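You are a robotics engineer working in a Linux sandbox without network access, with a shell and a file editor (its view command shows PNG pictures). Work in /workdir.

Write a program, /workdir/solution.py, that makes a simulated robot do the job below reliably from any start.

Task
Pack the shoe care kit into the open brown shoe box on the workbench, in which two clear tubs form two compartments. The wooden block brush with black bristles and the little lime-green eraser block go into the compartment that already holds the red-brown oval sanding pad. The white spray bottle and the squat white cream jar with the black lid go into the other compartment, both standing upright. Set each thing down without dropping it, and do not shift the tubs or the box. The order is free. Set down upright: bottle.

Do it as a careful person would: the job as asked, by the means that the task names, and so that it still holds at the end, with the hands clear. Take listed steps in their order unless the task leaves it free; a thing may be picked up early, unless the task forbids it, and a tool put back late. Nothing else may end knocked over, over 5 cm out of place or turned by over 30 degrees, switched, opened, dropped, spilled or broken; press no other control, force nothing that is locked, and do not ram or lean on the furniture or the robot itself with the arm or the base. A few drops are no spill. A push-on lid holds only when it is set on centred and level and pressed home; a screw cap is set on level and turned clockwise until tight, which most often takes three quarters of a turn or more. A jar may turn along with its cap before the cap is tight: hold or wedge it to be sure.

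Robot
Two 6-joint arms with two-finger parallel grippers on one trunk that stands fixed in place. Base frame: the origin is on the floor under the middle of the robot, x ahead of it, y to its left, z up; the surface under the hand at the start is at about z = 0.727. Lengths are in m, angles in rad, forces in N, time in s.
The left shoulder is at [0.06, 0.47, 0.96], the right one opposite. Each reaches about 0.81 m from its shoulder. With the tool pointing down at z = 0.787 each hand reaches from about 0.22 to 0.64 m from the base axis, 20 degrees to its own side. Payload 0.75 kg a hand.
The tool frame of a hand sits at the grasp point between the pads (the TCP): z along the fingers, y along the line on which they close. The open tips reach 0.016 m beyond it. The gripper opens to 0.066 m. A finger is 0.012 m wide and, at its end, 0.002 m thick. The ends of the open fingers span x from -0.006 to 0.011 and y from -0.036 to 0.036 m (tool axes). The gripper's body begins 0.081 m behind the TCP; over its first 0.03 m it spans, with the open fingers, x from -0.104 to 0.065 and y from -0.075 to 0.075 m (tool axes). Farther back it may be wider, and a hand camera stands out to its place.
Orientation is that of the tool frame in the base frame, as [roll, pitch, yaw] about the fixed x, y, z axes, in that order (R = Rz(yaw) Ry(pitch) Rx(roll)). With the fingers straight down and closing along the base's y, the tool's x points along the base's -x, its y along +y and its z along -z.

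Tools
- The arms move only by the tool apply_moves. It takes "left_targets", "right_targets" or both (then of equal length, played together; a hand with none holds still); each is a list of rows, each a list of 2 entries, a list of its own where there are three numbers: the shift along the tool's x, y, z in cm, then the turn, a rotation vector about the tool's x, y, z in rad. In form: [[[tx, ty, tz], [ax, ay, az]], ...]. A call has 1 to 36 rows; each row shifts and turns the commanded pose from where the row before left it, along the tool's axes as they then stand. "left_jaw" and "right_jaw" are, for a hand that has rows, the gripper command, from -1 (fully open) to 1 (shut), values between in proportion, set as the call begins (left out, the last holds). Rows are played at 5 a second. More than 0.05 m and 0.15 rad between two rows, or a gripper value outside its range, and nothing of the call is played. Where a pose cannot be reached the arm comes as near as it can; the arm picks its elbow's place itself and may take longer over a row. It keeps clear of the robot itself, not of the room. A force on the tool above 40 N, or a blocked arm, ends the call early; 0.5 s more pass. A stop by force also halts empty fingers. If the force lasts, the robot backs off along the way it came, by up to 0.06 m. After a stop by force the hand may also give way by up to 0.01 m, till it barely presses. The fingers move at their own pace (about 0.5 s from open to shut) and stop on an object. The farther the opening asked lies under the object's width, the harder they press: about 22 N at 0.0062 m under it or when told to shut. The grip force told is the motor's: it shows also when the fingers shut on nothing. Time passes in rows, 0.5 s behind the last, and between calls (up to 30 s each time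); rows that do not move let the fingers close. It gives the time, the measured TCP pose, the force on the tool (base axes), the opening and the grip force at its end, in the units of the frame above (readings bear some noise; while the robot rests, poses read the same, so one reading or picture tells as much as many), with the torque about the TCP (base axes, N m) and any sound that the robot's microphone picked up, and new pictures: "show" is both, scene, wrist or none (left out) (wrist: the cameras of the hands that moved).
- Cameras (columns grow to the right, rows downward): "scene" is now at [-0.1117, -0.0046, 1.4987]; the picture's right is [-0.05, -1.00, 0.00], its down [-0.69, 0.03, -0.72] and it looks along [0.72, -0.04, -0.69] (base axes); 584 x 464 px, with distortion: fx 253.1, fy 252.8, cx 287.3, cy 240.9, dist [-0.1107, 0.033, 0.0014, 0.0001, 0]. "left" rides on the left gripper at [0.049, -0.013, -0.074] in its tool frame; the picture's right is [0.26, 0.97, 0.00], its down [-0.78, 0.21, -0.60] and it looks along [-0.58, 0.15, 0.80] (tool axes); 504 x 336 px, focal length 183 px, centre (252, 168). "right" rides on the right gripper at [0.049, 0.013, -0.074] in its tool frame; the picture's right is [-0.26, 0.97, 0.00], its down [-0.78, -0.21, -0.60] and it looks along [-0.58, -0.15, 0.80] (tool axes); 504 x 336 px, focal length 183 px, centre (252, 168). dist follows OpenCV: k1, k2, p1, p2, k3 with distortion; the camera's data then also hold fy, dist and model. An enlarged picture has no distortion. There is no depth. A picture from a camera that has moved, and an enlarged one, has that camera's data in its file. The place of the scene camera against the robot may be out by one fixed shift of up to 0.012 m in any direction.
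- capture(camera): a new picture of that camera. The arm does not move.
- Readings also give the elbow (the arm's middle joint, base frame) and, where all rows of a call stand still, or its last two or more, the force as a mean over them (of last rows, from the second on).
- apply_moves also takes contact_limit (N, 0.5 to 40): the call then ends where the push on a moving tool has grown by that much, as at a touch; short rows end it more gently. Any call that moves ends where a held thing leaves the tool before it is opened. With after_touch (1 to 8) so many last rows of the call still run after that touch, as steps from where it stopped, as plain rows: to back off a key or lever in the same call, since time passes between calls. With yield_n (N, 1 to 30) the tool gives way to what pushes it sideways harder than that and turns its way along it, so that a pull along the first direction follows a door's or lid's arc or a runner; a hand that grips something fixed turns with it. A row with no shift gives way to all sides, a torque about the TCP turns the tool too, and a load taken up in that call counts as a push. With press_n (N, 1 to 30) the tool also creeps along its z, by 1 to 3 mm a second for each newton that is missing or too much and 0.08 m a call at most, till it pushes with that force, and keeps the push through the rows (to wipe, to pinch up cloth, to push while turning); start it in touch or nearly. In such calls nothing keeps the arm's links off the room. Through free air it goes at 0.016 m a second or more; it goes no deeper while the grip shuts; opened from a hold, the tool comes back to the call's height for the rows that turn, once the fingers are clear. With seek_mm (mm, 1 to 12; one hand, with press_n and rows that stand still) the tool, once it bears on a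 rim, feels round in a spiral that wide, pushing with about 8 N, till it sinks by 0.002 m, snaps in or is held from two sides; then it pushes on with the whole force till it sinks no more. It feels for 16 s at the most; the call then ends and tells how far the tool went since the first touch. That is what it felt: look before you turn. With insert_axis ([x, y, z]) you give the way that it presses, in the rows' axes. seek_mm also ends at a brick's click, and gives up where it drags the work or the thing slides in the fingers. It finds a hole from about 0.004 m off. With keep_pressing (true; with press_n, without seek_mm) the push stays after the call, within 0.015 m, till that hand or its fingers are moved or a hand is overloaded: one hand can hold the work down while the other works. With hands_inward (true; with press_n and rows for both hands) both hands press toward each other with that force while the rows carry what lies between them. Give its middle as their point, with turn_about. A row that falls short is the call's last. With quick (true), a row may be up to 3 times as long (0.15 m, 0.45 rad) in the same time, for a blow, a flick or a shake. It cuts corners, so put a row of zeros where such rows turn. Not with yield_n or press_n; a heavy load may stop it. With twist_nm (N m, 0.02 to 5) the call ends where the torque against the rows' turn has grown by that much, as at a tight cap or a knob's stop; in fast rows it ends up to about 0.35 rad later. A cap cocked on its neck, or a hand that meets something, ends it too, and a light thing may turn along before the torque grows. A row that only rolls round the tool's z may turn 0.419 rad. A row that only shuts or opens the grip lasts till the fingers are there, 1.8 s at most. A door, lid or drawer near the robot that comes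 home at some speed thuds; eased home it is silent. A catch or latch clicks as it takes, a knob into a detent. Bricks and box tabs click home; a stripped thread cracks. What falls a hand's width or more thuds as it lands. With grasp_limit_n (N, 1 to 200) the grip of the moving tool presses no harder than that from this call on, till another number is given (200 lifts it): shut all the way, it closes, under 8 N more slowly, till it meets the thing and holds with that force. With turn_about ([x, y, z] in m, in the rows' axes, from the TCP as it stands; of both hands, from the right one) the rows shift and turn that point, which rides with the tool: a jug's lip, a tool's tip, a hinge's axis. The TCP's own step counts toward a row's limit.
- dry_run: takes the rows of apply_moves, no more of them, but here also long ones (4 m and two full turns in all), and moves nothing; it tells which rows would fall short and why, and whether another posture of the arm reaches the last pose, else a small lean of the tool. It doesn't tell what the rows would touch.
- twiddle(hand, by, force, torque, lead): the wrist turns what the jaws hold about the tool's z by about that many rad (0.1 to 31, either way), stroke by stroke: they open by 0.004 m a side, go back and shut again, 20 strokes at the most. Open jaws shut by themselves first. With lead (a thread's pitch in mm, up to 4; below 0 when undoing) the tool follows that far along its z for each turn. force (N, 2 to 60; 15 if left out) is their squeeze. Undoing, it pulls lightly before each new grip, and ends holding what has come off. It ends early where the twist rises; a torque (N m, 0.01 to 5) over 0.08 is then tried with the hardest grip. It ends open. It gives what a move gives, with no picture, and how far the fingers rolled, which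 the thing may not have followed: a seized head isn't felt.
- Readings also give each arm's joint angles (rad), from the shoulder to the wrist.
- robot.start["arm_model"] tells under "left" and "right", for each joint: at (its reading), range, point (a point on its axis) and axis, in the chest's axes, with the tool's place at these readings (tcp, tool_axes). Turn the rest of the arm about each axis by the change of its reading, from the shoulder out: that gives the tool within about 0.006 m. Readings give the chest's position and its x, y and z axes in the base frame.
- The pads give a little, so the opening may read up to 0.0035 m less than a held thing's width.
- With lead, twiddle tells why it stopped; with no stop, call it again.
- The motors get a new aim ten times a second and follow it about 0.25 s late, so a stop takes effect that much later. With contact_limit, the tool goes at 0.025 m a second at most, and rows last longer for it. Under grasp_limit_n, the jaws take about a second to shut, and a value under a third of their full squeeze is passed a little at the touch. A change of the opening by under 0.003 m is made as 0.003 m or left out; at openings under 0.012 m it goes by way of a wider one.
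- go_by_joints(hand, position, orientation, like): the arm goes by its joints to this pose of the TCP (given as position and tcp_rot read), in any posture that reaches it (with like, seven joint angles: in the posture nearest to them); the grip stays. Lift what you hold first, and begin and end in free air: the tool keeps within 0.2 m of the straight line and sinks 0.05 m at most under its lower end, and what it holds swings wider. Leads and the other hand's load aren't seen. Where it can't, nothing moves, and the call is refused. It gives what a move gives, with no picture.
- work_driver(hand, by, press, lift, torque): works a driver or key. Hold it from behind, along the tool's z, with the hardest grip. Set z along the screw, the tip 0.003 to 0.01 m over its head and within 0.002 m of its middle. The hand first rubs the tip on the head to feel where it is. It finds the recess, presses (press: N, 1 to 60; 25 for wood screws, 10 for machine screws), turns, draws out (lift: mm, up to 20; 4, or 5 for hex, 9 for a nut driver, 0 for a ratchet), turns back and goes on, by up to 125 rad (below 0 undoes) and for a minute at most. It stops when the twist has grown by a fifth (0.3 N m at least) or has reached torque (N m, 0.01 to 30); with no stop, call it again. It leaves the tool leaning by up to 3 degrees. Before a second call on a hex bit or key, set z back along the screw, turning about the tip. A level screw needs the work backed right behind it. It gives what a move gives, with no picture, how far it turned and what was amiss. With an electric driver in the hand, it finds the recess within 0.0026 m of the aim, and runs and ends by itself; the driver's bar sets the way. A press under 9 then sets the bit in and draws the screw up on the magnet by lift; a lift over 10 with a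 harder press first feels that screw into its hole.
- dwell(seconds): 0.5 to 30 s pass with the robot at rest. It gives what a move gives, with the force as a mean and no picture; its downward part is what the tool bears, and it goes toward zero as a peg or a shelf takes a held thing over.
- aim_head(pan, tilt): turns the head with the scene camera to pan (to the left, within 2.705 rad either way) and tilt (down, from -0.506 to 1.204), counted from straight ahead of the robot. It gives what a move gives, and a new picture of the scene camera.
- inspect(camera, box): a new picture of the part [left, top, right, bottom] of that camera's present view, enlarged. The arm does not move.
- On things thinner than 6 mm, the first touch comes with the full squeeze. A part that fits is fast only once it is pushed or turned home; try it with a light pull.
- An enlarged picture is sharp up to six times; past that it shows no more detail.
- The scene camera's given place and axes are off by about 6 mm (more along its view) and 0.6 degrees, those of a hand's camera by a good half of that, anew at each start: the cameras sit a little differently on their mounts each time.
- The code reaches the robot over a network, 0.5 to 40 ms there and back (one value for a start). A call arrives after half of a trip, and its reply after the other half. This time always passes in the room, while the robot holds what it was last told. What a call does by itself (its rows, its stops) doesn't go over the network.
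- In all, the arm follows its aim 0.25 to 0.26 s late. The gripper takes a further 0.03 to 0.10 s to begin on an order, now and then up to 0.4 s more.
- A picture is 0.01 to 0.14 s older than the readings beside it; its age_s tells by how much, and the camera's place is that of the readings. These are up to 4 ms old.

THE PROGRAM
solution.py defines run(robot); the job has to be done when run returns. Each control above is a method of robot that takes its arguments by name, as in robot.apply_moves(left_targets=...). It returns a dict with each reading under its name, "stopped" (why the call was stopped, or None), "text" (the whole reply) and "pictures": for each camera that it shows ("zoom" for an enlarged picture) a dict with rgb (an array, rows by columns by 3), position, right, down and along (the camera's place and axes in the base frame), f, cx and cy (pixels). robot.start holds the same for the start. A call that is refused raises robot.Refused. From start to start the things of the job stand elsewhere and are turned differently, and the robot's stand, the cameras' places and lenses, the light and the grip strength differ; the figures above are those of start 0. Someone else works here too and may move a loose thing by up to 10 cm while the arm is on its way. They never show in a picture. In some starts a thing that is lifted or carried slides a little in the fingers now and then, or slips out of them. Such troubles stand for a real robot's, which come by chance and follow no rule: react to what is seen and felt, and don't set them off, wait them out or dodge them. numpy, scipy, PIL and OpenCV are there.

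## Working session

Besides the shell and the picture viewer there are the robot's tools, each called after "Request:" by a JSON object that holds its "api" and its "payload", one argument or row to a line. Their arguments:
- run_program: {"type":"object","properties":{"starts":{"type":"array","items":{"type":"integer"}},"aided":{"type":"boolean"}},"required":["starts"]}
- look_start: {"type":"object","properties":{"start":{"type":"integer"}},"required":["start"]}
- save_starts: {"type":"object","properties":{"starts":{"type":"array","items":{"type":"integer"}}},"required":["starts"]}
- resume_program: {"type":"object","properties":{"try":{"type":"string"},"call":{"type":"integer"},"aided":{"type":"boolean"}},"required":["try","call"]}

Start 0 reads:
t: 0.0
left_position: [0.3284, 0.1323, 0.9837]
left_tcp_rot: [3.129, -0.009, -3.142]
left_contact_force: [0.3, -0.3, 0.7]
left_torque: [-0.03, 0.0, -0.02]
left_finger_gap: 0.066
left_finger_force: 0.0
left_joint angles: [0.901, 0.274, 0.0, 1.461, 0.0, 1.422, 0.899]
left_elbow: [0.1459, 0.361, 1.2331]
right_position: [0.3302, -0.1282, 1.0282]
right_tcp_rot: [-3.129, -0.009, -3.142]
right_contact_force: [-0.1, 0.5, -0.6]
right_torque: [-0.02, 0.08, 0.0]
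right_finger_gap: 0.066
right_finger_force: 0.0
right_joint angles: [0.902, 0.276, 0.0, 1.311, 0.0, 1.571, 0.902]
right_elbow: [0.146, -0.3611, 1.2319]
chest position: [-0.0001, -0.0001, 0.96]
chest axes: [[1.0, 0.0, 0.0], [0.0, 1.0, 0.0], [0.0, 0.0, 1.0]]
head pan, tilt: [-0.049, 0.761]
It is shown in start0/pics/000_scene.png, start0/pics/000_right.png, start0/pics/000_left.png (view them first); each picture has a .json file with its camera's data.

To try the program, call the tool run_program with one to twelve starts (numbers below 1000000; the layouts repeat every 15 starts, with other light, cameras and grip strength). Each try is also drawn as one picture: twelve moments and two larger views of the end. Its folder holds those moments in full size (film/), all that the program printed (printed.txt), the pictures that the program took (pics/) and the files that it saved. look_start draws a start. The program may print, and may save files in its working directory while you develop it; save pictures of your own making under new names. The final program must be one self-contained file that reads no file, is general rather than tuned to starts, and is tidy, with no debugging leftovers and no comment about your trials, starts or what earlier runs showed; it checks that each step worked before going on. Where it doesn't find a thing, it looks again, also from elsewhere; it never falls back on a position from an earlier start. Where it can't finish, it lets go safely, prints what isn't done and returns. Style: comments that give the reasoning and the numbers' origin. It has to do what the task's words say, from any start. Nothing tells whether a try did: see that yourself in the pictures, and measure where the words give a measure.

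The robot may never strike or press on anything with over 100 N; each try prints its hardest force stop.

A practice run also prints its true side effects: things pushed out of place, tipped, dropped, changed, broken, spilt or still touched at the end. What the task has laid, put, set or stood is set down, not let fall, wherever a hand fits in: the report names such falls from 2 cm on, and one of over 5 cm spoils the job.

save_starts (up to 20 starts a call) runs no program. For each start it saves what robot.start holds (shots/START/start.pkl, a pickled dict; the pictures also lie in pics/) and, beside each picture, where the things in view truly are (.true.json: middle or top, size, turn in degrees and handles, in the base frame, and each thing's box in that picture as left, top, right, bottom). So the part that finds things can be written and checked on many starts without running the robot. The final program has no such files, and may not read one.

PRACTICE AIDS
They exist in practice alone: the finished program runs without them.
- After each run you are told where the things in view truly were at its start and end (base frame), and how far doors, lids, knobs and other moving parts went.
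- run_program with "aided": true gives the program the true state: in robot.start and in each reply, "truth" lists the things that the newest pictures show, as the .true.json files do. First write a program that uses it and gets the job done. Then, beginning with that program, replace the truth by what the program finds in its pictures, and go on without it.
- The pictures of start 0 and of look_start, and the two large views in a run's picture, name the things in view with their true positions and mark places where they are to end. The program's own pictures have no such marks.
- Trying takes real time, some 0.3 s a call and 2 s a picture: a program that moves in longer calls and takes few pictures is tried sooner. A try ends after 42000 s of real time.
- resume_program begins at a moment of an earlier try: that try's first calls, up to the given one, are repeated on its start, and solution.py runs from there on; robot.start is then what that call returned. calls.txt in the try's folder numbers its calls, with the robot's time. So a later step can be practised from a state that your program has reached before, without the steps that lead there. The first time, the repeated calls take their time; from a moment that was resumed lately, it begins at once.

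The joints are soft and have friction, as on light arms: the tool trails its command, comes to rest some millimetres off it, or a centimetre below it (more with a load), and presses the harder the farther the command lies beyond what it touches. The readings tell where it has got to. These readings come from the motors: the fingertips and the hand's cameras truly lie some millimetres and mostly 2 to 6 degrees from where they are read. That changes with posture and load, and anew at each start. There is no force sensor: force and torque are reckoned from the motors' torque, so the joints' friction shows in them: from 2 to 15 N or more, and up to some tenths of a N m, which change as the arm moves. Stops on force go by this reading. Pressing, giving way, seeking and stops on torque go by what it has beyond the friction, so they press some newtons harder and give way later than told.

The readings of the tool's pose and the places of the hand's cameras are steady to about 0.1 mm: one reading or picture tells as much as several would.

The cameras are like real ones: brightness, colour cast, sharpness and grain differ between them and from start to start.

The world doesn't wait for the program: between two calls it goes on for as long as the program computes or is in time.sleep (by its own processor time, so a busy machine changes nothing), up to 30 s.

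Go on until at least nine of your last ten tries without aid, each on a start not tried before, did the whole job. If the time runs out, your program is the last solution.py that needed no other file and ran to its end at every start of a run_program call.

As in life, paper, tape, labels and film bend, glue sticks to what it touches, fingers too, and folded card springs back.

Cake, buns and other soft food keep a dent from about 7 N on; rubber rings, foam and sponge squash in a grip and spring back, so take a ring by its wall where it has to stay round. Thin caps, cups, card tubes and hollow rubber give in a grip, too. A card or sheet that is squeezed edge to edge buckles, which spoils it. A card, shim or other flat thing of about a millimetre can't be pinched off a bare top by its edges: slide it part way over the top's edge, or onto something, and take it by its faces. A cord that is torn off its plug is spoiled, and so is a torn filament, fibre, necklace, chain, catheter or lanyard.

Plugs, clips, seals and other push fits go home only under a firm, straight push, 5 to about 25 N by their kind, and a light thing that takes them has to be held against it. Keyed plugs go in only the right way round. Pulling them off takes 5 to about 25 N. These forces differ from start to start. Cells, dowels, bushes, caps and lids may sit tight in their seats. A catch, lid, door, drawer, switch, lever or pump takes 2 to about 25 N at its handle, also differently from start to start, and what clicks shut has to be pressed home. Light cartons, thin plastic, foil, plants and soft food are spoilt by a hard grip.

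```bash
cd /workdir && ls -laR . | head -50 && cat start0/pics/*.json && nproc && python3 -c "import numpy, scipy, cv2, PIL; print(numpy.__version__, scipy.__version__, cv2.__version__, PIL.__version__)"; python3 --version; pip list 2>/dev/null
```

```text
.:
total 16
drwxr-xr-x  4 agent agent 4096 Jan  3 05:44 .
drwxr-xr-x 22 root  root  4096 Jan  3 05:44 ..
drwxr-xr-x  2 agent agent 4096 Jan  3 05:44 pics
drwxr-xr-x  3 agent agent 4096 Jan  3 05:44 start0

./pics:
total 8
drwxr-xr-x 2 agent agent 4096 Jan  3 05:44 .
drwxr-xr-x 4 agent agent 4096 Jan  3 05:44 ..

./start0:
total 12
drwxr-xr-x 3 agent agent 4096 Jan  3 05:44 .
drwxr-xr-x 4 agent agent 4096 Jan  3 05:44 ..
drwxr-xr-x 2 agent agent 4096 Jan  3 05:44 pics

./start0/pics:
total 864
drwxr-xr-x 2 agent agent   4096 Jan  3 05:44 .
drwxr-xr-x 3 agent agent   4096 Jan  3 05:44 ..
-rw-r--r-- 1 agent agent    196 Jan  1  1970 000_left.json
-rw-r--r-- 1 agent agent 254931 Jan  1  1970 000_left.png
-rw-r--r-- 1 agent agent    201 Jan  1  1970 000_right.json
-rw-r--r-- 1 agent agent 273247 Jan  1  1970 000_right.png
-rw-r--r-- 1 agent agent    278 Jan  1  1970 000_scene.json
-rw-r--r-- 1 agent agent 330938 Jan  1  1970 000_scene.png
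{"position": [0.2819, 0.118, 1.0576], "right": [-0.2553, 0.9668, 0.013], "down": [0.7808, 0.1982, 0.5925], "along": [0.5702, 0.1614, -0.8055], "f": 182.9, "cx": 252.0, "cy": 168.0, "age_s": 0.076}{"position": [0.2826, -0.1141, 1.1026], "right": [0.2568, 0.9663, -0.0161], "down": [0.7809, -0.1976, 0.5927], "along": [0.5695, -0.1648, -0.8053], "f": 182.9, "cx": 252.0, "cy": 168.0, "age_s": 0.083}{"position": [-0.1117, -0.0046, 1.4987], "right": [-0.0485, -0.9988, 0.0], "down": [-0.6888, 0.0334, -0.7241], "along": [0.7233, -0.0351, -0.6896], "f": 253.1, "cx": 287.3, "cy": 240.9, "fy": 252.8, "dist": [-0.1107, 0.033, 0.0014, 0.0001, 0], "model": "radial", "age_s": 0.069}2
2.3.5 1.16.1 4.12.0 12.3.0
Python 3.13.15
```

View /workdir/start0/pics/000_scene.png

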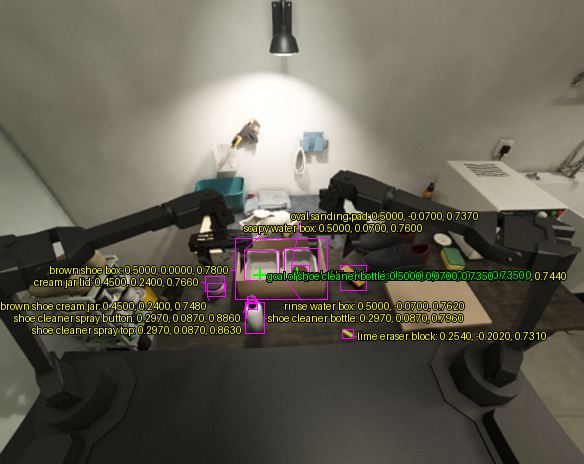

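View /workdir/start0/pics/000_right.png

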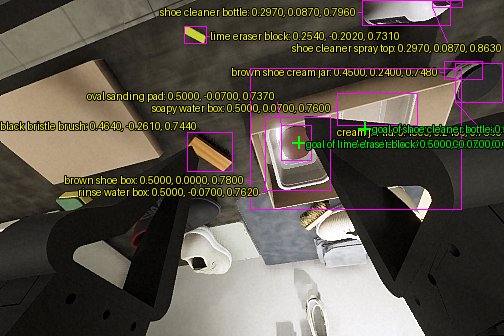

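View /workdir/start0/pics/000_left.png

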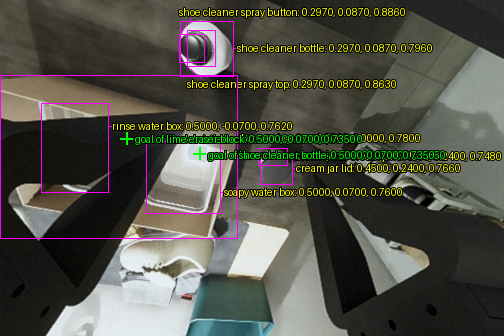

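Request:
{"api": "save_starts", "payload": {
  "starts": [0,1,2,3,4,5,6,7,8,9,10,11,12,13,14,15,16,17,18,19]
}}

```text
shots/0: start.pkl, pics/000_scene.true.json, pics/000_right.true.json, pics/000_left.true.json
shots/1: start.pkl, pics/000_scene.true.json, pics/000_right.true.json, pics/000_left.true.json
shots/2: start.pkl, pics/000_scene.true.json, pics/000_right.true.json, pics/000_left.true.json
shots/3: start.pkl, pics/000_scene.true.json, pics/000_right.true.json, pics/000_left.true.json
shots/4: start.pkl, pics/000_scene.true.json, pics/000_right.true.json, pics/000_left.true.json
shots/5: start.pkl, pics/000_scene.true.json, pics/000_right.true.json, pics/000_left.true.json
shots/6: start.pkl, pics/000_scene.true.json, pics/000_right.true.json, pics/000_left.true.json
shots/7: start.pkl, pics/000_scene.true.json, pics/000_right.true.json, pics/000_left.true.json
shots/8: start.pkl, pics/000_scene.true.json, pics/000_right.true.json, pics/000_left.true.json
shots/9: start.pkl, pics/000_scene.true.json, pics/000_right.true.json, pics/000_left.true.json
shots/10: start.pkl, pics/000_scene.true.json, pics/000_right.true.json, pics/000_left.true.json
shots/11: start.pkl, pics/000_scene.true.json, pics/000_right.true.json, pics/000_left.true.json
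shots/12: start.pkl, pics/000_scene.true.json, pics/000_right.true.json, pics/000_left.true.json
shots/13: start.pkl, pics/000_scene.true.json, pics/000_right.true.json, pics/000_left.true.json
shots/14: start.pkl, pics/000_scene.true.json, pics/000_right.true.json, pics/000_left.true.json
shots/15: start.pkl, pics/000_scene.true.json, pics/000_right.true.json, pics/000_left.true.json
shots/16: start.pkl, pics/000_scene.true.json, pics/000_right.true.json, pics/000_left.true.json
shots/17: start.pkl, pics/000_scene.true.json, pics/000_right.true.json, pics/000_left.true.json
shots/18: start.pkl, pics/000_scene.true.json, pics/000_right.true.json, pics/000_left.true.json
shots/19: start.pkl, pics/000_scene.true.json, pics/000_right.true.json, pics/000_left.true.json
```

```bash
cd /workdir && ls -R shots/0 && cat shots/0/pics/000_scene.true.json && python3 -c "
import pickle
d=pickle.load(open('shots/0/start.pkl','rb'))
for k,v in d.items():
    if k=='pictures':
        for c,p in v.items(): print(c,{a:(b if a!='rgb' else (b.shape,b.dtype)) for a,b in p.items()})
    else: print(k,repr(v))
"
```

```text
shots/0:
pics
start.pkl

shots/0/pics:
000_left.json
000_left.png
000_left.true.json
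000_right.json
000_right.png
000_right.true.json
000_scene.json
000_scene.png
000_scene.true.json
{"time_s": 0.0, "things": [{"name": "brown shoe cream jar", "centre": [0.45, 0.24, 0.748], "size": [0.058, 0.058, 0.042], "yaw": -90.0, "tilt": 0, "foot_top_z": [0.727, 0.769], "box": [207, 283, 225, 296]}, {"name": "suds box", "top": [0.5, 0.07, 0.735], "size": [0.072, 0.104], "yaw": -90.0}, {"name": "black bristle brush", "centre": [0.464, -0.261, 0.744], "size": [0.099, 0.036, 0.034], "yaw": 32.0, "tilt": 0, "foot_top_z": [0.727, 0.761], "box": [340, 265, 366, 290]}, {"name": "rinse box", "top": [0.5, -0.07, 0.735], "size": [0.064, 0.099], "yaw": -90.0}, {"name": "lime eraser block", "centre": [0.254, -0.202, 0.731], "size": [0.034, 0.012, 0.009], "yaw": -131.0, "tilt": 0, "foot_top_z": [0.727, 0.736], "box": [342, 329, 353, 338]}, {"name": "shoe cleaner bottle", "centre": [0.297, 0.087, 0.796], "size": [0.049, 0.049, 0.138], "yaw": 90.0, "tilt": 0, "foot_top_z": [0.727, 0.865], "box": [245, 302, 264, 333]}, {"name": "shoe cleaner spray button", "centre": [0.297, 0.087, 0.886], "handles": [[0.297, 0.087, 0.893]], "moves": "slides", "axis": [0.0, 0.0, -1.0], "now": -0.0, "shut_open": [0.0, 0.006], "box": [247, 296, 255, 303]}, {"name": "shoe cleaner spray top", "centre": [0.297, 0.087, 0.863], "size": [0.027, 0.027, 0.022], "yaw": 90.0, "tilt": 0, "foot_top_z": [0.852, 0.874], "box": [248, 300, 257, 309]}, {"name": "cream jar lid", "centre": [0.45, 0.24, 0.766], "size": [0.06, 0.06, 0.011], "yaw": -90.0, "tilt": 0, "foot_top_z": [0.761, 0.772], "box": [205, 276, 224, 291]}, {"name": "soapy water box", "centre": [0.5, 0.07, 0.76], "size": [0.118, 0.17, 0.058], "yaw": -90.0, "tilt": 0, "foot_top_z": [0.731, 0.789], "box": [244, 250, 279, 280]}, {"name": "brown shoe box", "centre":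 [0.5, 0.0, 0.78], "size": [0.301, 0.191, 0.107], "yaw": -90.0, "tilt": 0, "foot_top_z": [0.727, 0.834], "box": [235, 238, 327, 299]}, {"name": "rinse water box", "centre": [0.5, -0.07, 0.762], "size": [0.108, 0.167, 0.062], "yaw": -90.0, "tilt": 0, "foot_top_z": [0.731, 0.793], "box": [284, 248, 318, 278]}, {"name": "oval sanding pad", "centre": [0.5, -0.07, 0.737], "size": [0.066, 0.086, 0.004], "yaw": -90.0, "tilt": 0, "foot_top_z": [0.735, 0.739], "box": [291, 265, 309, 278]}]}stopped None
text 't: 0.0\nleft_position: [0.3284, 0.1323, 0.9837]\nleft_tcp_rot: [3.129, -0.009, -3.142]\nleft_contact_force: [0.3, -0.3, 0.7]\nleft_torque: [-0.03, 0.0, -0.02]\nleft_finger_gap: 0.066\nleft_finger_force: 0.0\nleft_joint angles: [0.901, 0.274, 0.0, 1.461, 0.0, 1.422, 0.899]\nleft_elbow: [0.1459, 0.361, 1.2331]\nright_position: [0.3302, -0.1282, 1.0282]\nright_tcp_rot: [-3.129, -0.009, -3.142]\nright_contact_force: [-0.1, 0.5, -0.6]\nright_torque: [-0.02, 0.08, 0.0]\nright_finger_gap: 0.066\nright_finger_force: 0.0\nright_joint angles: [0.902, 0.276, 0.0, 1.311, 0.0, 1.571, 0.902]\nright_elbow: [0.146, -0.3611, 1.2319]\nchest position: [-0.0001, -0.0001, 0.96]\nchest axes: [[1.0, 0.0, 0.0], [0.0, 1.0, 0.0], [0.0, 0.0, 1.0]]\nhead pan, tilt: [-0.049, 0.761]'
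t 0.0
left_position [0.3284, 0.1323, 0.9837]
left_tcp_rot [3.129, -0.009, -3.142]
left_contact_force [0.3, -0.3, 0.7]
left_torque [-0.03, 0.0, -0.02]
left_finger_gap 0.066
left_finger_force 0.0
left_joint angles [0.901, 0.274, 0.0, 1.461, 0.0, 1.422, 0.899]
left_elbow [0.1459, 0.361, 1.2331]
right_position [0.3302, -0.1282, 1.0282]
right_tcp_rot [-3.129, -0.009, -3.142]
right_contact_force [-0.1, 0.5, -0.6]
right_torque [-0.02, 0.08, 0.0]
right_finger_gap 0.066
right_finger_force 0.0
right_joint angles [0.902, 0.276, 0.0, 1.311, 0.0, 1.571, 0.902]
right_elbow [0.146, -0.3611, 1.2319]
chest position [-0.0001, -0.0001, 0.96]
chest axes [[1.0, 0.0, 0.0], [0.0, 1.0, 0.0], [0.0, 0.0, 1.0]]
head pan, tilt [-0.049, 0.761]
scene {'position': array([-0.1117, -0.0046,  1.4987]), 'right': array([-0.0485, -0.9988,  0.    ]), 'down': array([-0.6888,  0.0334, -0.7241]), 'along': array([ 0.7233, -0.0351, -0.6896]), 'f': 253.1, 'cx': 287.3, 'cy': 240.9, 'fy': 252.8, 'dist': array([-1.107e-01,  3.300e-02,  1.400e-03,  1.000e-04,  0.000e+00]), 'model': 'radial', 'age_s': 0.069, 'rgb': ((464, 584, 3), dtype('uint8'))}
right {'position': array([ 0.2826, -0.1141,  1.1026]), 'right': array([ 0.2568,  0.9663, -0.0161]), 'down': array([ 0.7809, -0.1976,  0.5927]), 'along': array([ 0.5695, -0.1648, -0.8053]), 'f': 182.9, 'cx': 252.0, 'cy': 168.0, 'age_s': 0.083, 'rgb': ((336, 504, 3), dtype('uint8'))}
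left {'position': array([0.2819, 0.118 , 1.0576]), 'right': array([-0.2553,  0.9668,  0.013 ]), 'down': array([0.7808, 0.1982, 0.5925]), 'along': array([ 0.5702,  0.1614, -0.8055]), 'f': 182.9, 'cx': 252.0, 'cy': 168.0, 'age_s': 0.076, 'rgb': ((336, 504, 3), dtype('uint8'))}
arm_model {'left': {'at': [0.89989, 0.27437, 0.0, 1.46119, -0.0007, 1.42175, 0.89919], 'range': [[-3.05433, 3.05433], [-1.81514, 1.22173], [0.0, 0.0], [0.03491, 3.10669], [-3.05433, 3.05433], [-1.8326, 2.19911], [-3.05433, 3.05433]], 'point': [[0.06, 0.47, -0.0481], [0.06, 0.47, 0.0], [0.06, 0.47, 0.0], [0.1462, 0.3615, 0.2727], [0.2688, 0.2069, 0.2399], [0.3301, 0.1297, 0.2235], [0.3292, 0.131, 0.1187]], 'axis': [[0.0, 0.0, -1.0], [0.7833, 0.6217, 0.0], [0.0, 0.0, 0.0], [0.7833, 0.6217, 0.0], [-0.6133, 0.7727, 0.164], [0.7833, 0.6216, 0.0007], [0.0092, -0.0128, 0.9999]], 'slides': [False, False, False, False, False, False, False], 'tcp': [0.3284, 0.1322, 0.0237], 'tool_axes': [[-1.0, 0.0, 0.0084], [0.0001, 0.9999, 0.0128], [-0.0084, 0.0128, -0.9999]]}, 'right': {'at': [0.90216, 0.27576, 0.0, 1.31004, -0.00017, 1.57167, 0.90199], 'range': [[-3.05433, 3.05433], [-1.81514, 1.22173], [0.0, 0.0], [0.03491, 3.10669], [-3.05433, 3.05433], [-1.8326, 2.19911], [-3.05433, 3.05433]], 'point': [[0.06, -0.47, -0.048], [0.06, -0.47, 0.0], [0.06, -0.47, 0.0], [0.1462, -0.3609, 0.2724], [0.2701, -0.204, 0.2694], [0.3321, -0.1256, 0.2679], [0.3311, -0.1269, 0.1632]], 'axis': [[0.0, 0.0, 1.0], [-0.7846, 0.62, 0.0], [0.0, 0.0, 0.0], [-0.7846, 0.62, 0.0], [0.6199, 0.7845, -0.015], [-0.7846, 0.62, -0.0002], [-0.0096, -0.0126, -0.9999]], 'slides': [False, False, False, False, False, False, False], 'tcp': [0.3303, -0.1281, 0.0682], 'tool_axes': [[-1.0, 0.0007, 0.0088], [0.0006, 0.9999, -0.0126], [-0.0088, -0.0126, -0.9999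]]}}
```

View /workdir/shots/0/pics/000_scene.png

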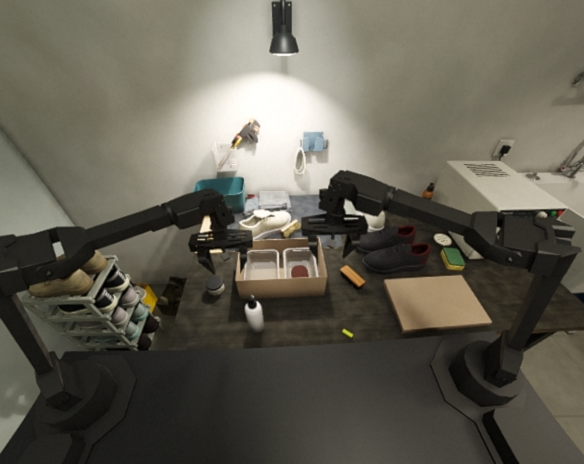

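```bash
cd /workdir && cat > /tmp/a.py <<'E'
import json,pickle
for s in range(20):
    T={}
    for c in ['scene','left','right']:
        for t in json.load(open(f'shots/{s}/pics/000_{c}.true.json'))['things']: T[t['name']]=t
    d=pickle.load(open(f'shots/{s}/start.pkl','rb'))
    print('==',s,d['left_position'],d['right_position'],d['head pan, tilt'],d['pictures']['scene']['position'],d['pictures']['scene']['f'],d['pictures']['left']['f'],d['chest position'])
    for n,t in T.items():
        if 'centre' in t and 'size' in t and n not in('shoe cleaner spray top','cream jar lid'): print('   %-22s'%n,t['centre'],t['size'],t['yaw'],t['foot_top_z'])
E
python3 /tmp/a.py
cat > /tmp/b.py <<'E'
import pickle,cv2,numpy as np
ims=[]
for s in range(15):
    d=pickle.load(open(f'shots/{s}/start.pkl','rb'))
    im=d['pictures']['scene']['rgb'][170:380,140:460]
    ims.append(cv2.resize(im,None,fx=2,fy=2,interpolation=cv2.INTER_CUBIC))
o=np.vstack([np.hstack(ims[i*3:i*3+3]) for i in range(5)])
cv2.imwrite('/tmp/o.png',o[...,::-1])
E
python3 /tmp/b.py
```

```text
== 0 [0.3284, 0.1323, 0.9837] [0.3302, -0.1282, 1.0282] [-0.049, 0.761] [-0.1117 -0.0046  1.4987] 253.1 182.9 [-0.0001, -0.0001, 0.96]
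   brown shoe cream jar   [0.45, 0.24, 0.748] [0.058, 0.058, 0.042] -90.0 [0.727, 0.769]
   black bristle brush    [0.464, -0.261, 0.744] [0.099, 0.036, 0.034] 32.0 [0.727, 0.761]
   lime eraser block      [0.254, -0.202, 0.731] [0.034, 0.012, 0.009] -131.0 [0.727, 0.736]
   shoe cleaner bottle    [0.297, 0.087, 0.796] [0.049, 0.049, 0.138] 90.0 [0.727, 0.865]
   soapy water box        [0.5, 0.07, 0.76] [0.118, 0.17, 0.058] -90.0 [0.731, 0.789]
   brown shoe box         [0.5, 0.0, 0.78] [0.301, 0.191, 0.107] -90.0 [0.727, 0.834]
   rinse water box        [0.5, -0.07, 0.762] [0.108, 0.167, 0.062] -90.0 [0.731, 0.793]
   oval sanding pad       [0.5, -0.07, 0.737] [0.066, 0.086, 0.004] -90.0 [0.735, 0.739]
== 1 [0.2695, 0.1082, 1.0738] [0.3399, -0.1012, 1.0476] [0.237, 0.984] [-0.1287  0.0189  1.479 ] 265.8 182.9 [-0.0, -0.0001, 0.9601]
   brown shoe cream jar   [0.45, 0.24, 0.748] [0.058, 0.058, 0.042] -90.0 [0.727, 0.769]
   black bristle brush    [0.345, -0.284, 0.744] [0.099, 0.036, 0.034] 21.0 [0.727, 0.761]
   lime eraser block      [0.302, 0.011, 0.731] [0.034, 0.012, 0.009] 147.0 [0.727, 0.736]
   shoe cleaner bottle    [0.242, 0.179, 0.796] [0.049, 0.049, 0.138] 149.0 [0.727, 0.865]
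   rinse water box        [0.5, -0.07, 0.762] [0.108, 0.167, 0.062] -90.0 [0.731, 0.793]
   brown shoe box         [0.5, 0.0, 0.78] [0.301, 0.191, 0.107] -90.0 [0.727, 0.834]
   oval sanding pad       [0.5, -0.07, 0.737] [0.066, 0.086, 0.004] -90.0 [0.735, 0.739]
   soapy water box        [0.5, 0.07, 0.76] [0.118, 0.17, 0.058] -90.0 [0.731, 0.789]
== 2 [0.276, 0.0893, 1.054] [0.3154, -0.1613, 1.0364] [-0.154, 1.07] [-0.1342 -0.0113  1.4724] 317.3 182.9 [0.0, 0.0001, 0.9601]
   brown shoe cream jar   [0.45, 0.19, 0.748] [0.058, 0.058, 0.042] -90.0 [0.727, 0.769]
   black bristle brush    [0.399, -0.344, 0.744] [0.099, 0.036, 0.034] -114.0 [0.727, 0.761]
   lime eraser block      [0.234, -0.228, 0.731] [0.034, 0.012, 0.009] -76.0 [0.727, 0.736]
   shoe cleaner bottle    [0.337, 0.153, 0.796] [0.049, 0.049, 0.138] 18.0 [0.727, 0.865]
   rinse water box        [0.5, -0.12, 0.762] [0.108, 0.167, 0.062] -90.0 [0.731, 0.793]
   brown shoe box         [0.5, -0.05, 0.78] [0.301, 0.191, 0.107] -90.0 [0.727, 0.834]
   oval sanding pad       [0.5, -0.12, 0.737] [0.066, 0.086, 0.004] -90.0 [0.735, 0.739]
   soapy water box        [0.5, 0.02, 0.76] [0.118, 0.17, 0.058] -90.0 [0.731, 0.789]
== 3 [0.3143, 0.1638, 1.0715] [0.3239, -0.1432, 1.0522] [-0.075, 0.895] [-0.1202 -0.0066  1.4865] 289.2 182.9 [-0.0002, -0.0001, 0.9599]
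   brown shoe cream jar   [0.45, 0.29, 0.748] [0.058, 0.058, 0.042] -90.0 [0.727, 0.769]
   black bristle brush    [0.397, -0.235, 0.744] [0.099, 0.036, 0.034] 53.0 [0.727, 0.761]
   lime eraser block      [0.348, -0.121, 0.731] [0.034, 0.012, 0.009] -16.0 [0.727, 0.736]
   shoe cleaner bottle    [0.25, 0.092, 0.796] [0.049, 0.049, 0.138] -50.0 [0.727, 0.865]
   rinse water box        [0.5, -0.02, 0.762] [0.108, 0.167, 0.062] -90.0 [0.731, 0.793]
   soapy water box        [0.5, 0.12, 0.76] [0.118, 0.17, 0.058] -90.0 [0.731, 0.789]
   brown shoe box         [0.5, 0.05, 0.78] [0.301, 0.191, 0.107] -90.0 [0.727, 0.834]
   oval sanding pad       [0.5, -0.02, 0.737] [0.066, 0.086, 0.004] -90.0 [0.735, 0.739]
   black trainer          [0.533, -0.4, 0.779] [0.264, 0.102, 0.104] 90.0 [0.727, 0.831]
   brown shoe box lid     [0.34, -0.48, 0.742] [0.31, 0.2, 0.03] -90.0 [0.727, 0.757]
== 4 [0.3331, 0.1204, 0.9842] [0.3795, -0.1754, 0.9851] [0.098, 0.918] [-0.1221  0.0084  1.4844] 308.9 182.9 [0.0001, -0.0, 0.96]
   brown shoe cream jar   [0.45, 0.24, 0.748] [0.058, 0.058, 0.042] -90.0 [0.727, 0.769]
   black bristle brush    [0.306, -0.322, 0.744] [0.099, 0.036, 0.034] -8.0 [0.727, 0.761]
   lime eraser block      [0.304, -0.178, 0.731] [0.034, 0.012, 0.009] 137.0 [0.727, 0.736]
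   shoe cleaner bottle    [0.291, 0.268, 0.796] [0.049, 0.049, 0.138] 8.0 [0.727, 0.865]
   rinse water box        [0.5, -0.07, 0.762] [0.108, 0.167, 0.062] -90.0 [0.731, 0.793]
   soapy water box        [0.5, 0.07, 0.76] [0.118, 0.17, 0.058] -90.0 [0.731, 0.789]
   oval sanding pad       [0.5, -0.07, 0.737] [0.066, 0.086, 0.004] -90.0 [0.735, 0.739]
   brown shoe box         [0.5, 0.0, 0.78] [0.301, 0.191, 0.107] -90.0 [0.727, 0.834]
   black trainer          [0.638, -0.437, 0.779] [0.264, 0.102, 0.104] 91.0 [0.727, 0.831]
   brown shoe box lid     [0.34, -0.53, 0.742] [0.31, 0.2, 0.03] -90.0 [0.727, 0.757]
== 5 [0.3292, 0.1312, 0.985] [0.3146, -0.1635, 1.0837] [-0.084, 1.075] [-0.134  -0.0061  1.4719] 258.7 182.9 [0.0001, 0.0, 0.96]
   brown shoe cream jar   [0.45, 0.19, 0.748] [0.058, 0.058, 0.042] -90.0 [0.727, 0.769]
   black bristle brush    [0.263, -0.328, 0.744] [0.099, 0.036, 0.034] 73.0 [0.727, 0.761]
   lime eraser block      [0.291, -0.098, 0.731] [0.034, 0.012, 0.009] 173.0 [0.727, 0.736]
   shoe cleaner bottle    [0.329, 0.135, 0.796] [0.049, 0.049, 0.138] -168.0 [0.727, 0.865]
   soapy water box        [0.5, 0.02, 0.76] [0.118, 0.17, 0.058] -90.0 [0.731, 0.789]
   brown shoe box         [0.5, -0.05, 0.78] [0.301, 0.191, 0.107] -90.0 [0.727, 0.834]
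   rinse water box        [0.5, -0.12, 0.762] [0.108, 0.167, 0.062] -90.0 [0.731, 0.793]
   oval sanding pad       [0.5, -0.12, 0.737] [0.066, 0.086, 0.004] -90.0 [0.735, 0.739]
== 6 [0.32, 0.1533, 1.065] [0.2791, -0.0797, 1.0524] [0.093, 0.833] [-0.1163  0.0084  1.4921] 328.7 182.9 [-0.0, -0.0, 0.9601]
   brown shoe cream jar   [0.4, 0.29, 0.748] [0.058, 0.058, 0.042] -90.0 [0.727, 0.769]
   black bristle brush    [0.318, -0.231, 0.744] [0.099, 0.036, 0.034] 86.0 [0.727, 0.761]
   lime eraser block      [0.307, -0.114, 0.731] [0.034, 0.012, 0.009] 2.0 [0.727, 0.736]
   shoe cleaner bottle    [0.246, 0.171, 0.796] [0.049, 0.049, 0.138] 83.0 [0.727, 0.865]
   soapy water box        [0.45, 0.12, 0.76] [0.118, 0.17, 0.058] -90.0 [0.731, 0.789]
   brown shoe box         [0.45, 0.05, 0.78] [0.301, 0.191, 0.107] -90.0 [0.727, 0.834]
   rinse water box        [0.45, -0.02, 0.762] [0.108, 0.167, 0.062] -90.0 [0.731, 0.793]
   oval sanding pad       [0.45, -0.02, 0.737] [0.066, 0.086, 0.004] -90.0 [0.735, 0.739]
== 7 [0.3102, 0.1712, 1.0808] [0.3761, -0.1825, 1.0084] [0.157, 0.794] [-0.1147  0.0146  1.4956] 261.4 182.9 [-0.0001, -0.0001, 0.96]
   brown shoe cream jar   [0.45, 0.24, 0.748] [0.058, 0.058, 0.042] -90.0 [0.727, 0.769]
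   black bristle brush    [0.353, -0.247, 0.744] [0.099, 0.036, 0.034] 129.0 [0.727, 0.761]
   lime eraser block      [0.314, -0.049, 0.731] [0.034, 0.012, 0.009] 151.0 [0.727, 0.736]
   shoe cleaner bottle    [0.277, 0.077, 0.796] [0.049, 0.049, 0.138] -135.0 [0.727, 0.865]
   rinse water box        [0.5, -0.07, 0.762] [0.108, 0.167, 0.062] -90.0 [0.731, 0.793]
   oval sanding pad       [0.5, -0.07, 0.737] [0.066, 0.086, 0.004] -90.0 [0.735, 0.739]
   brown shoe box         [0.5, 0.0, 0.78] [0.301, 0.191, 0.107] -90.0 [0.727, 0.834]
   soapy water box        [0.5, 0.07, 0.76] [0.118, 0.17, 0.058] -90.0 [0.731, 0.789]
   black trainer          [0.638, -0.437, 0.779] [0.264, 0.102, 0.104] 91.0 [0.727, 0.831]
   brown shoe box lid     [0.34, -0.53, 0.742] [0.31, 0.2, 0.03] -90.0 [0.727, 0.757]
== 8 [0.3668, 0.2012, 1.0133] [0.2837, -0.0617, 1.0447] [-0.208, 0.841] [-0.1184 -0.0187  1.4912] 298.3 182.9 [-0.0001, 0.0001, 0.96]
   brown shoe cream jar   [0.45, 0.24, 0.748] [0.058, 0.058, 0.042] -90.0 [0.727, 0.769]
   black bristle brush    [0.517, -0.231, 0.744] [0.099, 0.036, 0.034] -46.0 [0.727, 0.761]
   lime eraser block      [0.309, 0.022, 0.731] [0.034, 0.012, 0.009] -6.0 [0.727, 0.736]
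   shoe cleaner bottle    [0.354, 0.236, 0.796] [0.049, 0.049, 0.138] 104.0 [0.727, 0.865]
   soapy water box        [0.5, 0.07, 0.76] [0.118, 0.17, 0.058] -90.0 [0.731, 0.789]
   brown shoe box         [0.5, 0.0, 0.78] [0.301, 0.191, 0.107] -90.0 [0.727, 0.834]
   rinse water box        [0.5, -0.07, 0.762] [0.108, 0.167, 0.062] -90.0 [0.731, 0.793]
   oval sanding pad       [0.5, -0.07, 0.737] [0.066, 0.086, 0.004] -90.0 [0.735, 0.739]
== 9 [0.3958, 0.2953, 1.0138] [0.3501, -0.0492, 0.9834] [0.236, 0.815] [-0.1173  0.0216  1.4937] 288.7 182.9 [-0.0001, 0.0001, 0.9601]
   brown shoe cream jar   [0.45, 0.34, 0.748] [0.058, 0.058, 0.042] -90.0 [0.727, 0.769]
   black bristle brush    [0.284, -0.217, 0.744] [0.099, 0.036, 0.034] 139.0 [0.727, 0.761]
   lime eraser block      [0.259, -0.001, 0.731] [0.034, 0.012, 0.009] 1.0 [0.727, 0.736]
   shoe cleaner bottle    [0.264, 0.294, 0.796] [0.049, 0.049, 0.138] -53.0 [0.727, 0.865]
   rinse water box        [0.5, 0.03, 0.762] [0.108, 0.167, 0.062] -90.0 [0.731, 0.793]
   oval sanding pad       [0.5, 0.03, 0.737] [0.066, 0.086, 0.004] -90.0 [0.735, 0.739]
   brown shoe box         [0.5, 0.1, 0.78] [0.301, 0.191, 0.107] -90.0 [0.727, 0.834]
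   soapy water box        [0.5, 0.17, 0.76] [0.118, 0.17, 0.058] -90.0 [0.731, 0.789]
   black trainer          [0.533, -0.35, 0.779] [0.264, 0.102, 0.104] 90.0 [0.727, 0.831]
== 10 [0.3732, 0.1891, 1.0135] [0.2753, -0.0908, 1.0573] [0.237, 0.759] [-0.1143  0.0224  1.4988] 286.6 182.9 [0.0002, 0.0001, 0.96]
   brown shoe cream jar   [0.45, 0.29, 0.748] [0.058, 0.058, 0.042] -90.0 [0.727, 0.769]
   black bristle brush    [0.4, -0.243, 0.744] [0.099, 0.036, 0.034] 51.0 [0.727, 0.761]
   lime eraser block      [0.307, -0.078, 0.731] [0.034, 0.012, 0.009] -46.0 [0.727, 0.736]
   shoe cleaner bottle    [0.342, 0.267, 0.796] [0.049, 0.049, 0.138] 149.0 [0.727, 0.865]
   soapy water box        [0.5, 0.12, 0.76] [0.118, 0.17, 0.058] -90.0 [0.731, 0.789]
   brown shoe box         [0.5, 0.05, 0.78] [0.301, 0.191, 0.107] -90.0 [0.727, 0.834]
   rinse water box        [0.5, -0.02, 0.762] [0.108, 0.167, 0.062] -90.0 [0.731, 0.793]
   oval sanding pad       [0.5, -0.02, 0.737] [0.066, 0.086, 0.004] -90.0 [0.735, 0.739]
== 11 [0.3131, 0.1667, 1.0575] [0.3324, -0.1224, 1.0155] [-0.093, 0.82] [-0.1156 -0.0085  1.4932] 276.7 182.9 [-0.0001, -0.0001, 0.9599]
   brown shoe cream jar   [0.5, 0.24, 0.748] [0.058, 0.058, 0.042] -90.0 [0.727, 0.769]
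   black bristle brush    [0.316, -0.179, 0.744] [0.099, 0.036, 0.034] -138.0 [0.727, 0.761]
   lime eraser block      [0.316, -0.03, 0.731] [0.034, 0.012, 0.009] -149.0 [0.727, 0.736]
   shoe cleaner bottle    [0.294, 0.065, 0.796] [0.049, 0.049, 0.138] 137.0 [0.727, 0.865]
   rinse water box        [0.55, -0.07, 0.762] [0.108, 0.167, 0.062] -90.0 [0.731, 0.793]
   brown shoe box         [0.55, 0.0, 0.78] [0.301, 0.191, 0.107] -90.0 [0.727, 0.834]
   oval sanding pad       [0.55, -0.07, 0.737] [0.066, 0.086, 0.004] -90.0 [0.735, 0.739]
   soapy water box        [0.55, 0.07, 0.76] [0.118, 0.17, 0.058] -90.0 [0.731, 0.789]
== 12 [0.3766, 0.1807, 1.0088] [0.3214, -0.1493, 1.0171] [-0.274, 1.007] [-0.1312 -0.0213  1.4772] 270.3 182.9 [-0.0001, -0.0001, 0.96]
   brown shoe cream jar   [0.45, 0.24, 0.748] [0.058, 0.058, 0.042] -90.0 [0.727, 0.769]
   black bristle brush    [0.272, -0.26, 0.744] [0.099, 0.036, 0.034] 141.0 [0.727, 0.761]
   lime eraser block      [0.283, -0.141, 0.731] [0.034, 0.012, 0.009] -128.0 [0.727, 0.736]
   shoe cleaner bottle    [0.369, 0.212, 0.796] [0.049, 0.049, 0.138] 46.0 [0.727, 0.865]
   soapy water box        [0.5, 0.07, 0.76] [0.118, 0.17, 0.058] -90.0 [0.731, 0.789]
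   rinse water box        [0.5, -0.07, 0.762] [0.108, 0.167, 0.062] -90.0 [0.731, 0.793]
   brown shoe box         [0.5, 0.0, 0.78] [0.301, 0.191, 0.107] -90.0 [0.727, 0.834]
   oval sanding pad       [0.5, -0.07, 0.737] [0.066, 0.086, 0.004] -90.0 [0.735, 0.739]
   black trainer          [0.533, -0.45, 0.779] [0.264, 0.102, 0.104] 90.0 [0.727, 0.831]
== 13 [0.3085, 0.1751, 1.1043] [0.2718, -0.1022, 1.0658] [-0.208, 1.019] [-0.1308 -0.0159  1.4763] 284.7 182.9 [-0.0001, 0.0001, 0.9602]
   brown shoe cream jar   [0.45, 0.24, 0.748] [0.058, 0.058, 0.042] -90.0 [0.727, 0.769]
   black bristle brush    [0.322, -0.263, 0.744] [0.099, 0.036, 0.034] 116.0 [0.727, 0.761]
   lime eraser block      [0.336, -0.079, 0.731] [0.034, 0.012, 0.009] -106.0 [0.727, 0.736]
   shoe cleaner bottle    [0.355, 0.244, 0.796] [0.049, 0.049, 0.138] 38.0 [0.727, 0.865]
   rinse water box        [0.5, -0.07, 0.762] [0.108, 0.167, 0.062] -90.0 [0.731, 0.793]
   brown shoe box         [0.5, 0.0, 0.78] [0.301, 0.191, 0.107] -90.0 [0.727, 0.834]
   oval sanding pad       [0.5, -0.07, 0.737] [0.066, 0.086, 0.004] -90.0 [0.735, 0.739]
   soapy water box        [0.5, 0.07, 0.76] [0.118, 0.17, 0.058] -90.0 [0.731, 0.789]
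== 14 [0.2678, 0.1123, 1.0759] [0.3266, -0.137, 1.0378] [-0.206, 1.038] [-0.1324 -0.0156  1.4748] 256.1 182.9 [-0.0001, 0.0002, 0.96]
   brown shoe cream jar   [0.45, 0.24, 0.748] [0.058, 0.058, 0.042] -90.0 [0.727, 0.769]
   black bristle brush    [0.535, -0.22, 0.744] [0.099, 0.036, 0.034] -163.0 [0.727, 0.761]
   lime eraser block      [0.302, -0.119, 0.731] [0.034, 0.012, 0.009] -44.0 [0.727, 0.736]
   shoe cleaner bottle    [0.363, 0.232, 0.796] [0.049, 0.049, 0.138] 4.0 [0.727, 0.865]
   rinse water box        [0.5, -0.07, 0.762] [0.108, 0.167, 0.062] -90.0 [0.731, 0.793]
   oval sanding pad       [0.5, -0.07, 0.737] [0.066, 0.086, 0.004] -90.0 [0.735, 0.739]
   brown shoe box         [0.5, 0.0, 0.78] [0.301, 0.191, 0.107] -90.0 [0.727, 0.834]
   soapy water box        [0.5, 0.07, 0.76] [0.118, 0.17, 0.058] -90.0 [0.731, 0.789]
== 15 [0.3291, 0.1312, 1.0318] [0.334, -0.1165, 0.9842] [-0.035, 0.949] [-0.124  -0.0029  1.4818] 321.4 182.9 [0.0, -0.0, 0.9599]
   brown shoe cream jar   [0.45, 0.24, 0.748] [0.058, 0.058, 0.042] -90.0 [0.727, 0.769]
   black bristle brush    [0.464, -0.261, 0.744] [0.099, 0.036, 0.034] 32.0 [0.727, 0.761]
   lime eraser block      [0.254, -0.202, 0.731] [0.034, 0.012, 0.009] -131.0 [0.727, 0.736]
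   shoe cleaner bottle    [0.297, 0.087, 0.796] [0.049, 0.049, 0.138] 90.0 [0.727, 0.865]
   rinse water box        [0.5, -0.07, 0.762] [0.108, 0.167, 0.062] -90.0 [0.731, 0.793]
   oval sanding pad       [0.5, -0.07, 0.737] [0.066, 0.086, 0.004] -90.0 [0.735, 0.739]
   brown shoe box         [0.5, 0.0, 0.78] [0.301, 0.191, 0.107] -90.0 [0.727, 0.834]
   soapy water box        [0.5, 0.07, 0.76] [0.118, 0.17, 0.058] -90.0 [0.731, 0.789]
== 16 [0.3021, 0.1856, 1.0986] [0.3419, -0.0934, 1.0429] [0.073, 1.075] [-0.1339  0.0054  1.472 ] 314.8 182.9 [-0.0, -0.0, 0.9601]
   brown shoe cream jar   [0.45, 0.24, 0.748] [0.058, 0.058, 0.042] -90.0 [0.727, 0.769]
   black bristle brush    [0.345, -0.284, 0.744] [0.099, 0.036, 0.034] 21.0 [0.727, 0.761]
   lime eraser block      [0.302, 0.011, 0.731] [0.034, 0.012, 0.009] 147.0 [0.727, 0.736]
   shoe cleaner bottle    [0.242, 0.179, 0.796] [0.049, 0.049, 0.138] 149.0 [0.727, 0.865]
   rinse water box        [0.5, -0.07, 0.762] [0.108, 0.167, 0.062] -90.0 [0.731, 0.793]
   brown shoe box         [0.5, 0.0, 0.78] [0.301, 0.191, 0.107] -90.0 [0.727, 0.834]
   oval sanding pad       [0.5, -0.07, 0.737] [0.066, 0.086, 0.004] -90.0 [0.735, 0.739]
   soapy water box        [0.5, 0.07, 0.76] [0.118, 0.17, 0.058] -90.0 [0.731, 0.789]
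== 17 [0.3412, 0.0952, 1.0387] [0.3505, -0.2285, 1.0651] [-0.04, 0.834] [-0.1162 -0.0036  1.4918] 293.8 182.9 [-0.0001, 0.0, 0.9602]
   brown shoe cream jar   [0.45, 0.19, 0.748] [0.058, 0.058, 0.042] -90.0 [0.727, 0.769]
   black bristle brush    [0.399, -0.344, 0.744] [0.099, 0.036, 0.034] -114.0 [0.727, 0.761]
   lime eraser block      [0.234, -0.228, 0.731] [0.034, 0.012, 0.009] -76.0 [0.727, 0.736]
   shoe cleaner bottle    [0.337, 0.153, 0.796] [0.049, 0.049, 0.138] 18.0 [0.727, 0.865]
   soapy water box        [0.5, 0.02, 0.76] [0.118, 0.17, 0.058] -90.0 [0.731, 0.789]
   brown shoe box         [0.5, -0.05, 0.78] [0.301, 0.191, 0.107] -90.0 [0.727, 0.834]
   rinse water box        [0.5, -0.12, 0.762] [0.108, 0.167, 0.062] -90.0 [0.731, 0.793]
   oval sanding pad       [0.5, -0.12, 0.737] [0.066, 0.086, 0.004] -90.0 [0.735, 0.739]
   black trainer          [0.533, -0.5, 0.779] [0.264, 0.102, 0.104] 90.0 [0.727, 0.831]
== 18 [0.3262, 0.1381, 1.0463] [0.2666, -0.1141, 1.0889] [0.019, 0.962] [-0.1249  0.0016  1.4808] 347.8 182.9 [-0.0, -0.0001, 0.9601]
   brown shoe cream jar   [0.45, 0.29, 0.748] [0.058, 0.058, 0.042] -90.0 [0.727, 0.769]
   black bristle brush    [0.397, -0.235, 0.744] [0.099, 0.036, 0.034] 53.0 [0.727, 0.761]
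   lime eraser block      [0.348, -0.121, 0.731] [0.034, 0.012, 0.009] -16.0 [0.727, 0.736]
   shoe cleaner bottle    [0.25, 0.092, 0.796] [0.049, 0.049, 0.138] -50.0 [0.727, 0.865]
   soapy water box        [0.5, 0.12, 0.76] [0.118, 0.17, 0.058] -90.0 [0.731, 0.789]
   brown shoe box         [0.5, 0.05, 0.78] [0.301, 0.191, 0.107] -90.0 [0.727, 0.834]
   rinse water box        [0.5, -0.02, 0.762] [0.108, 0.167, 0.062] -90.0 [0.731, 0.793]
   oval sanding pad       [0.5, -0.02, 0.737] [0.066, 0.086, 0.004] -90.0 [0.735, 0.739]
== 19 [0.319, 0.1539, 1.0165] [0.3341, -0.1171, 0.9849] [-0.03, 0.901] [-0.1204 -0.0026  1.4861] 306.2 182.9 [0.0001, 0.0001, 0.9599]
   brown shoe cream jar   [0.45, 0.24, 0.748] [0.058, 0.058, 0.042] -90.0 [0.727, 0.769]
   black bristle brush    [0.306, -0.322, 0.744] [0.099, 0.036, 0.034] -8.0 [0.727, 0.761]
   lime eraser block      [0.304, -0.178, 0.731] [0.034, 0.012, 0.009] 137.0 [0.727, 0.736]
   shoe cleaner bottle    [0.291, 0.268, 0.796] [0.049, 0.049, 0.138] 8.0 [0.727, 0.865]
   rinse water box        [0.5, -0.07, 0.762] [0.108, 0.167, 0.062] -90.0 [0.731, 0.793]
   oval sanding pad       [0.5, -0.07, 0.737] [0.066, 0.086, 0.004] -90.0 [0.735, 0.739]
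   brown shoe box         [0.5, 0.0, 0.78] [0.301, 0.191, 0.107] -90.0 [0.727, 0.834]
   soapy water box        [0.5, 0.07, 0.76] [0.118, 0.17, 0.058] -90.0 [0.731, 0.789]
```

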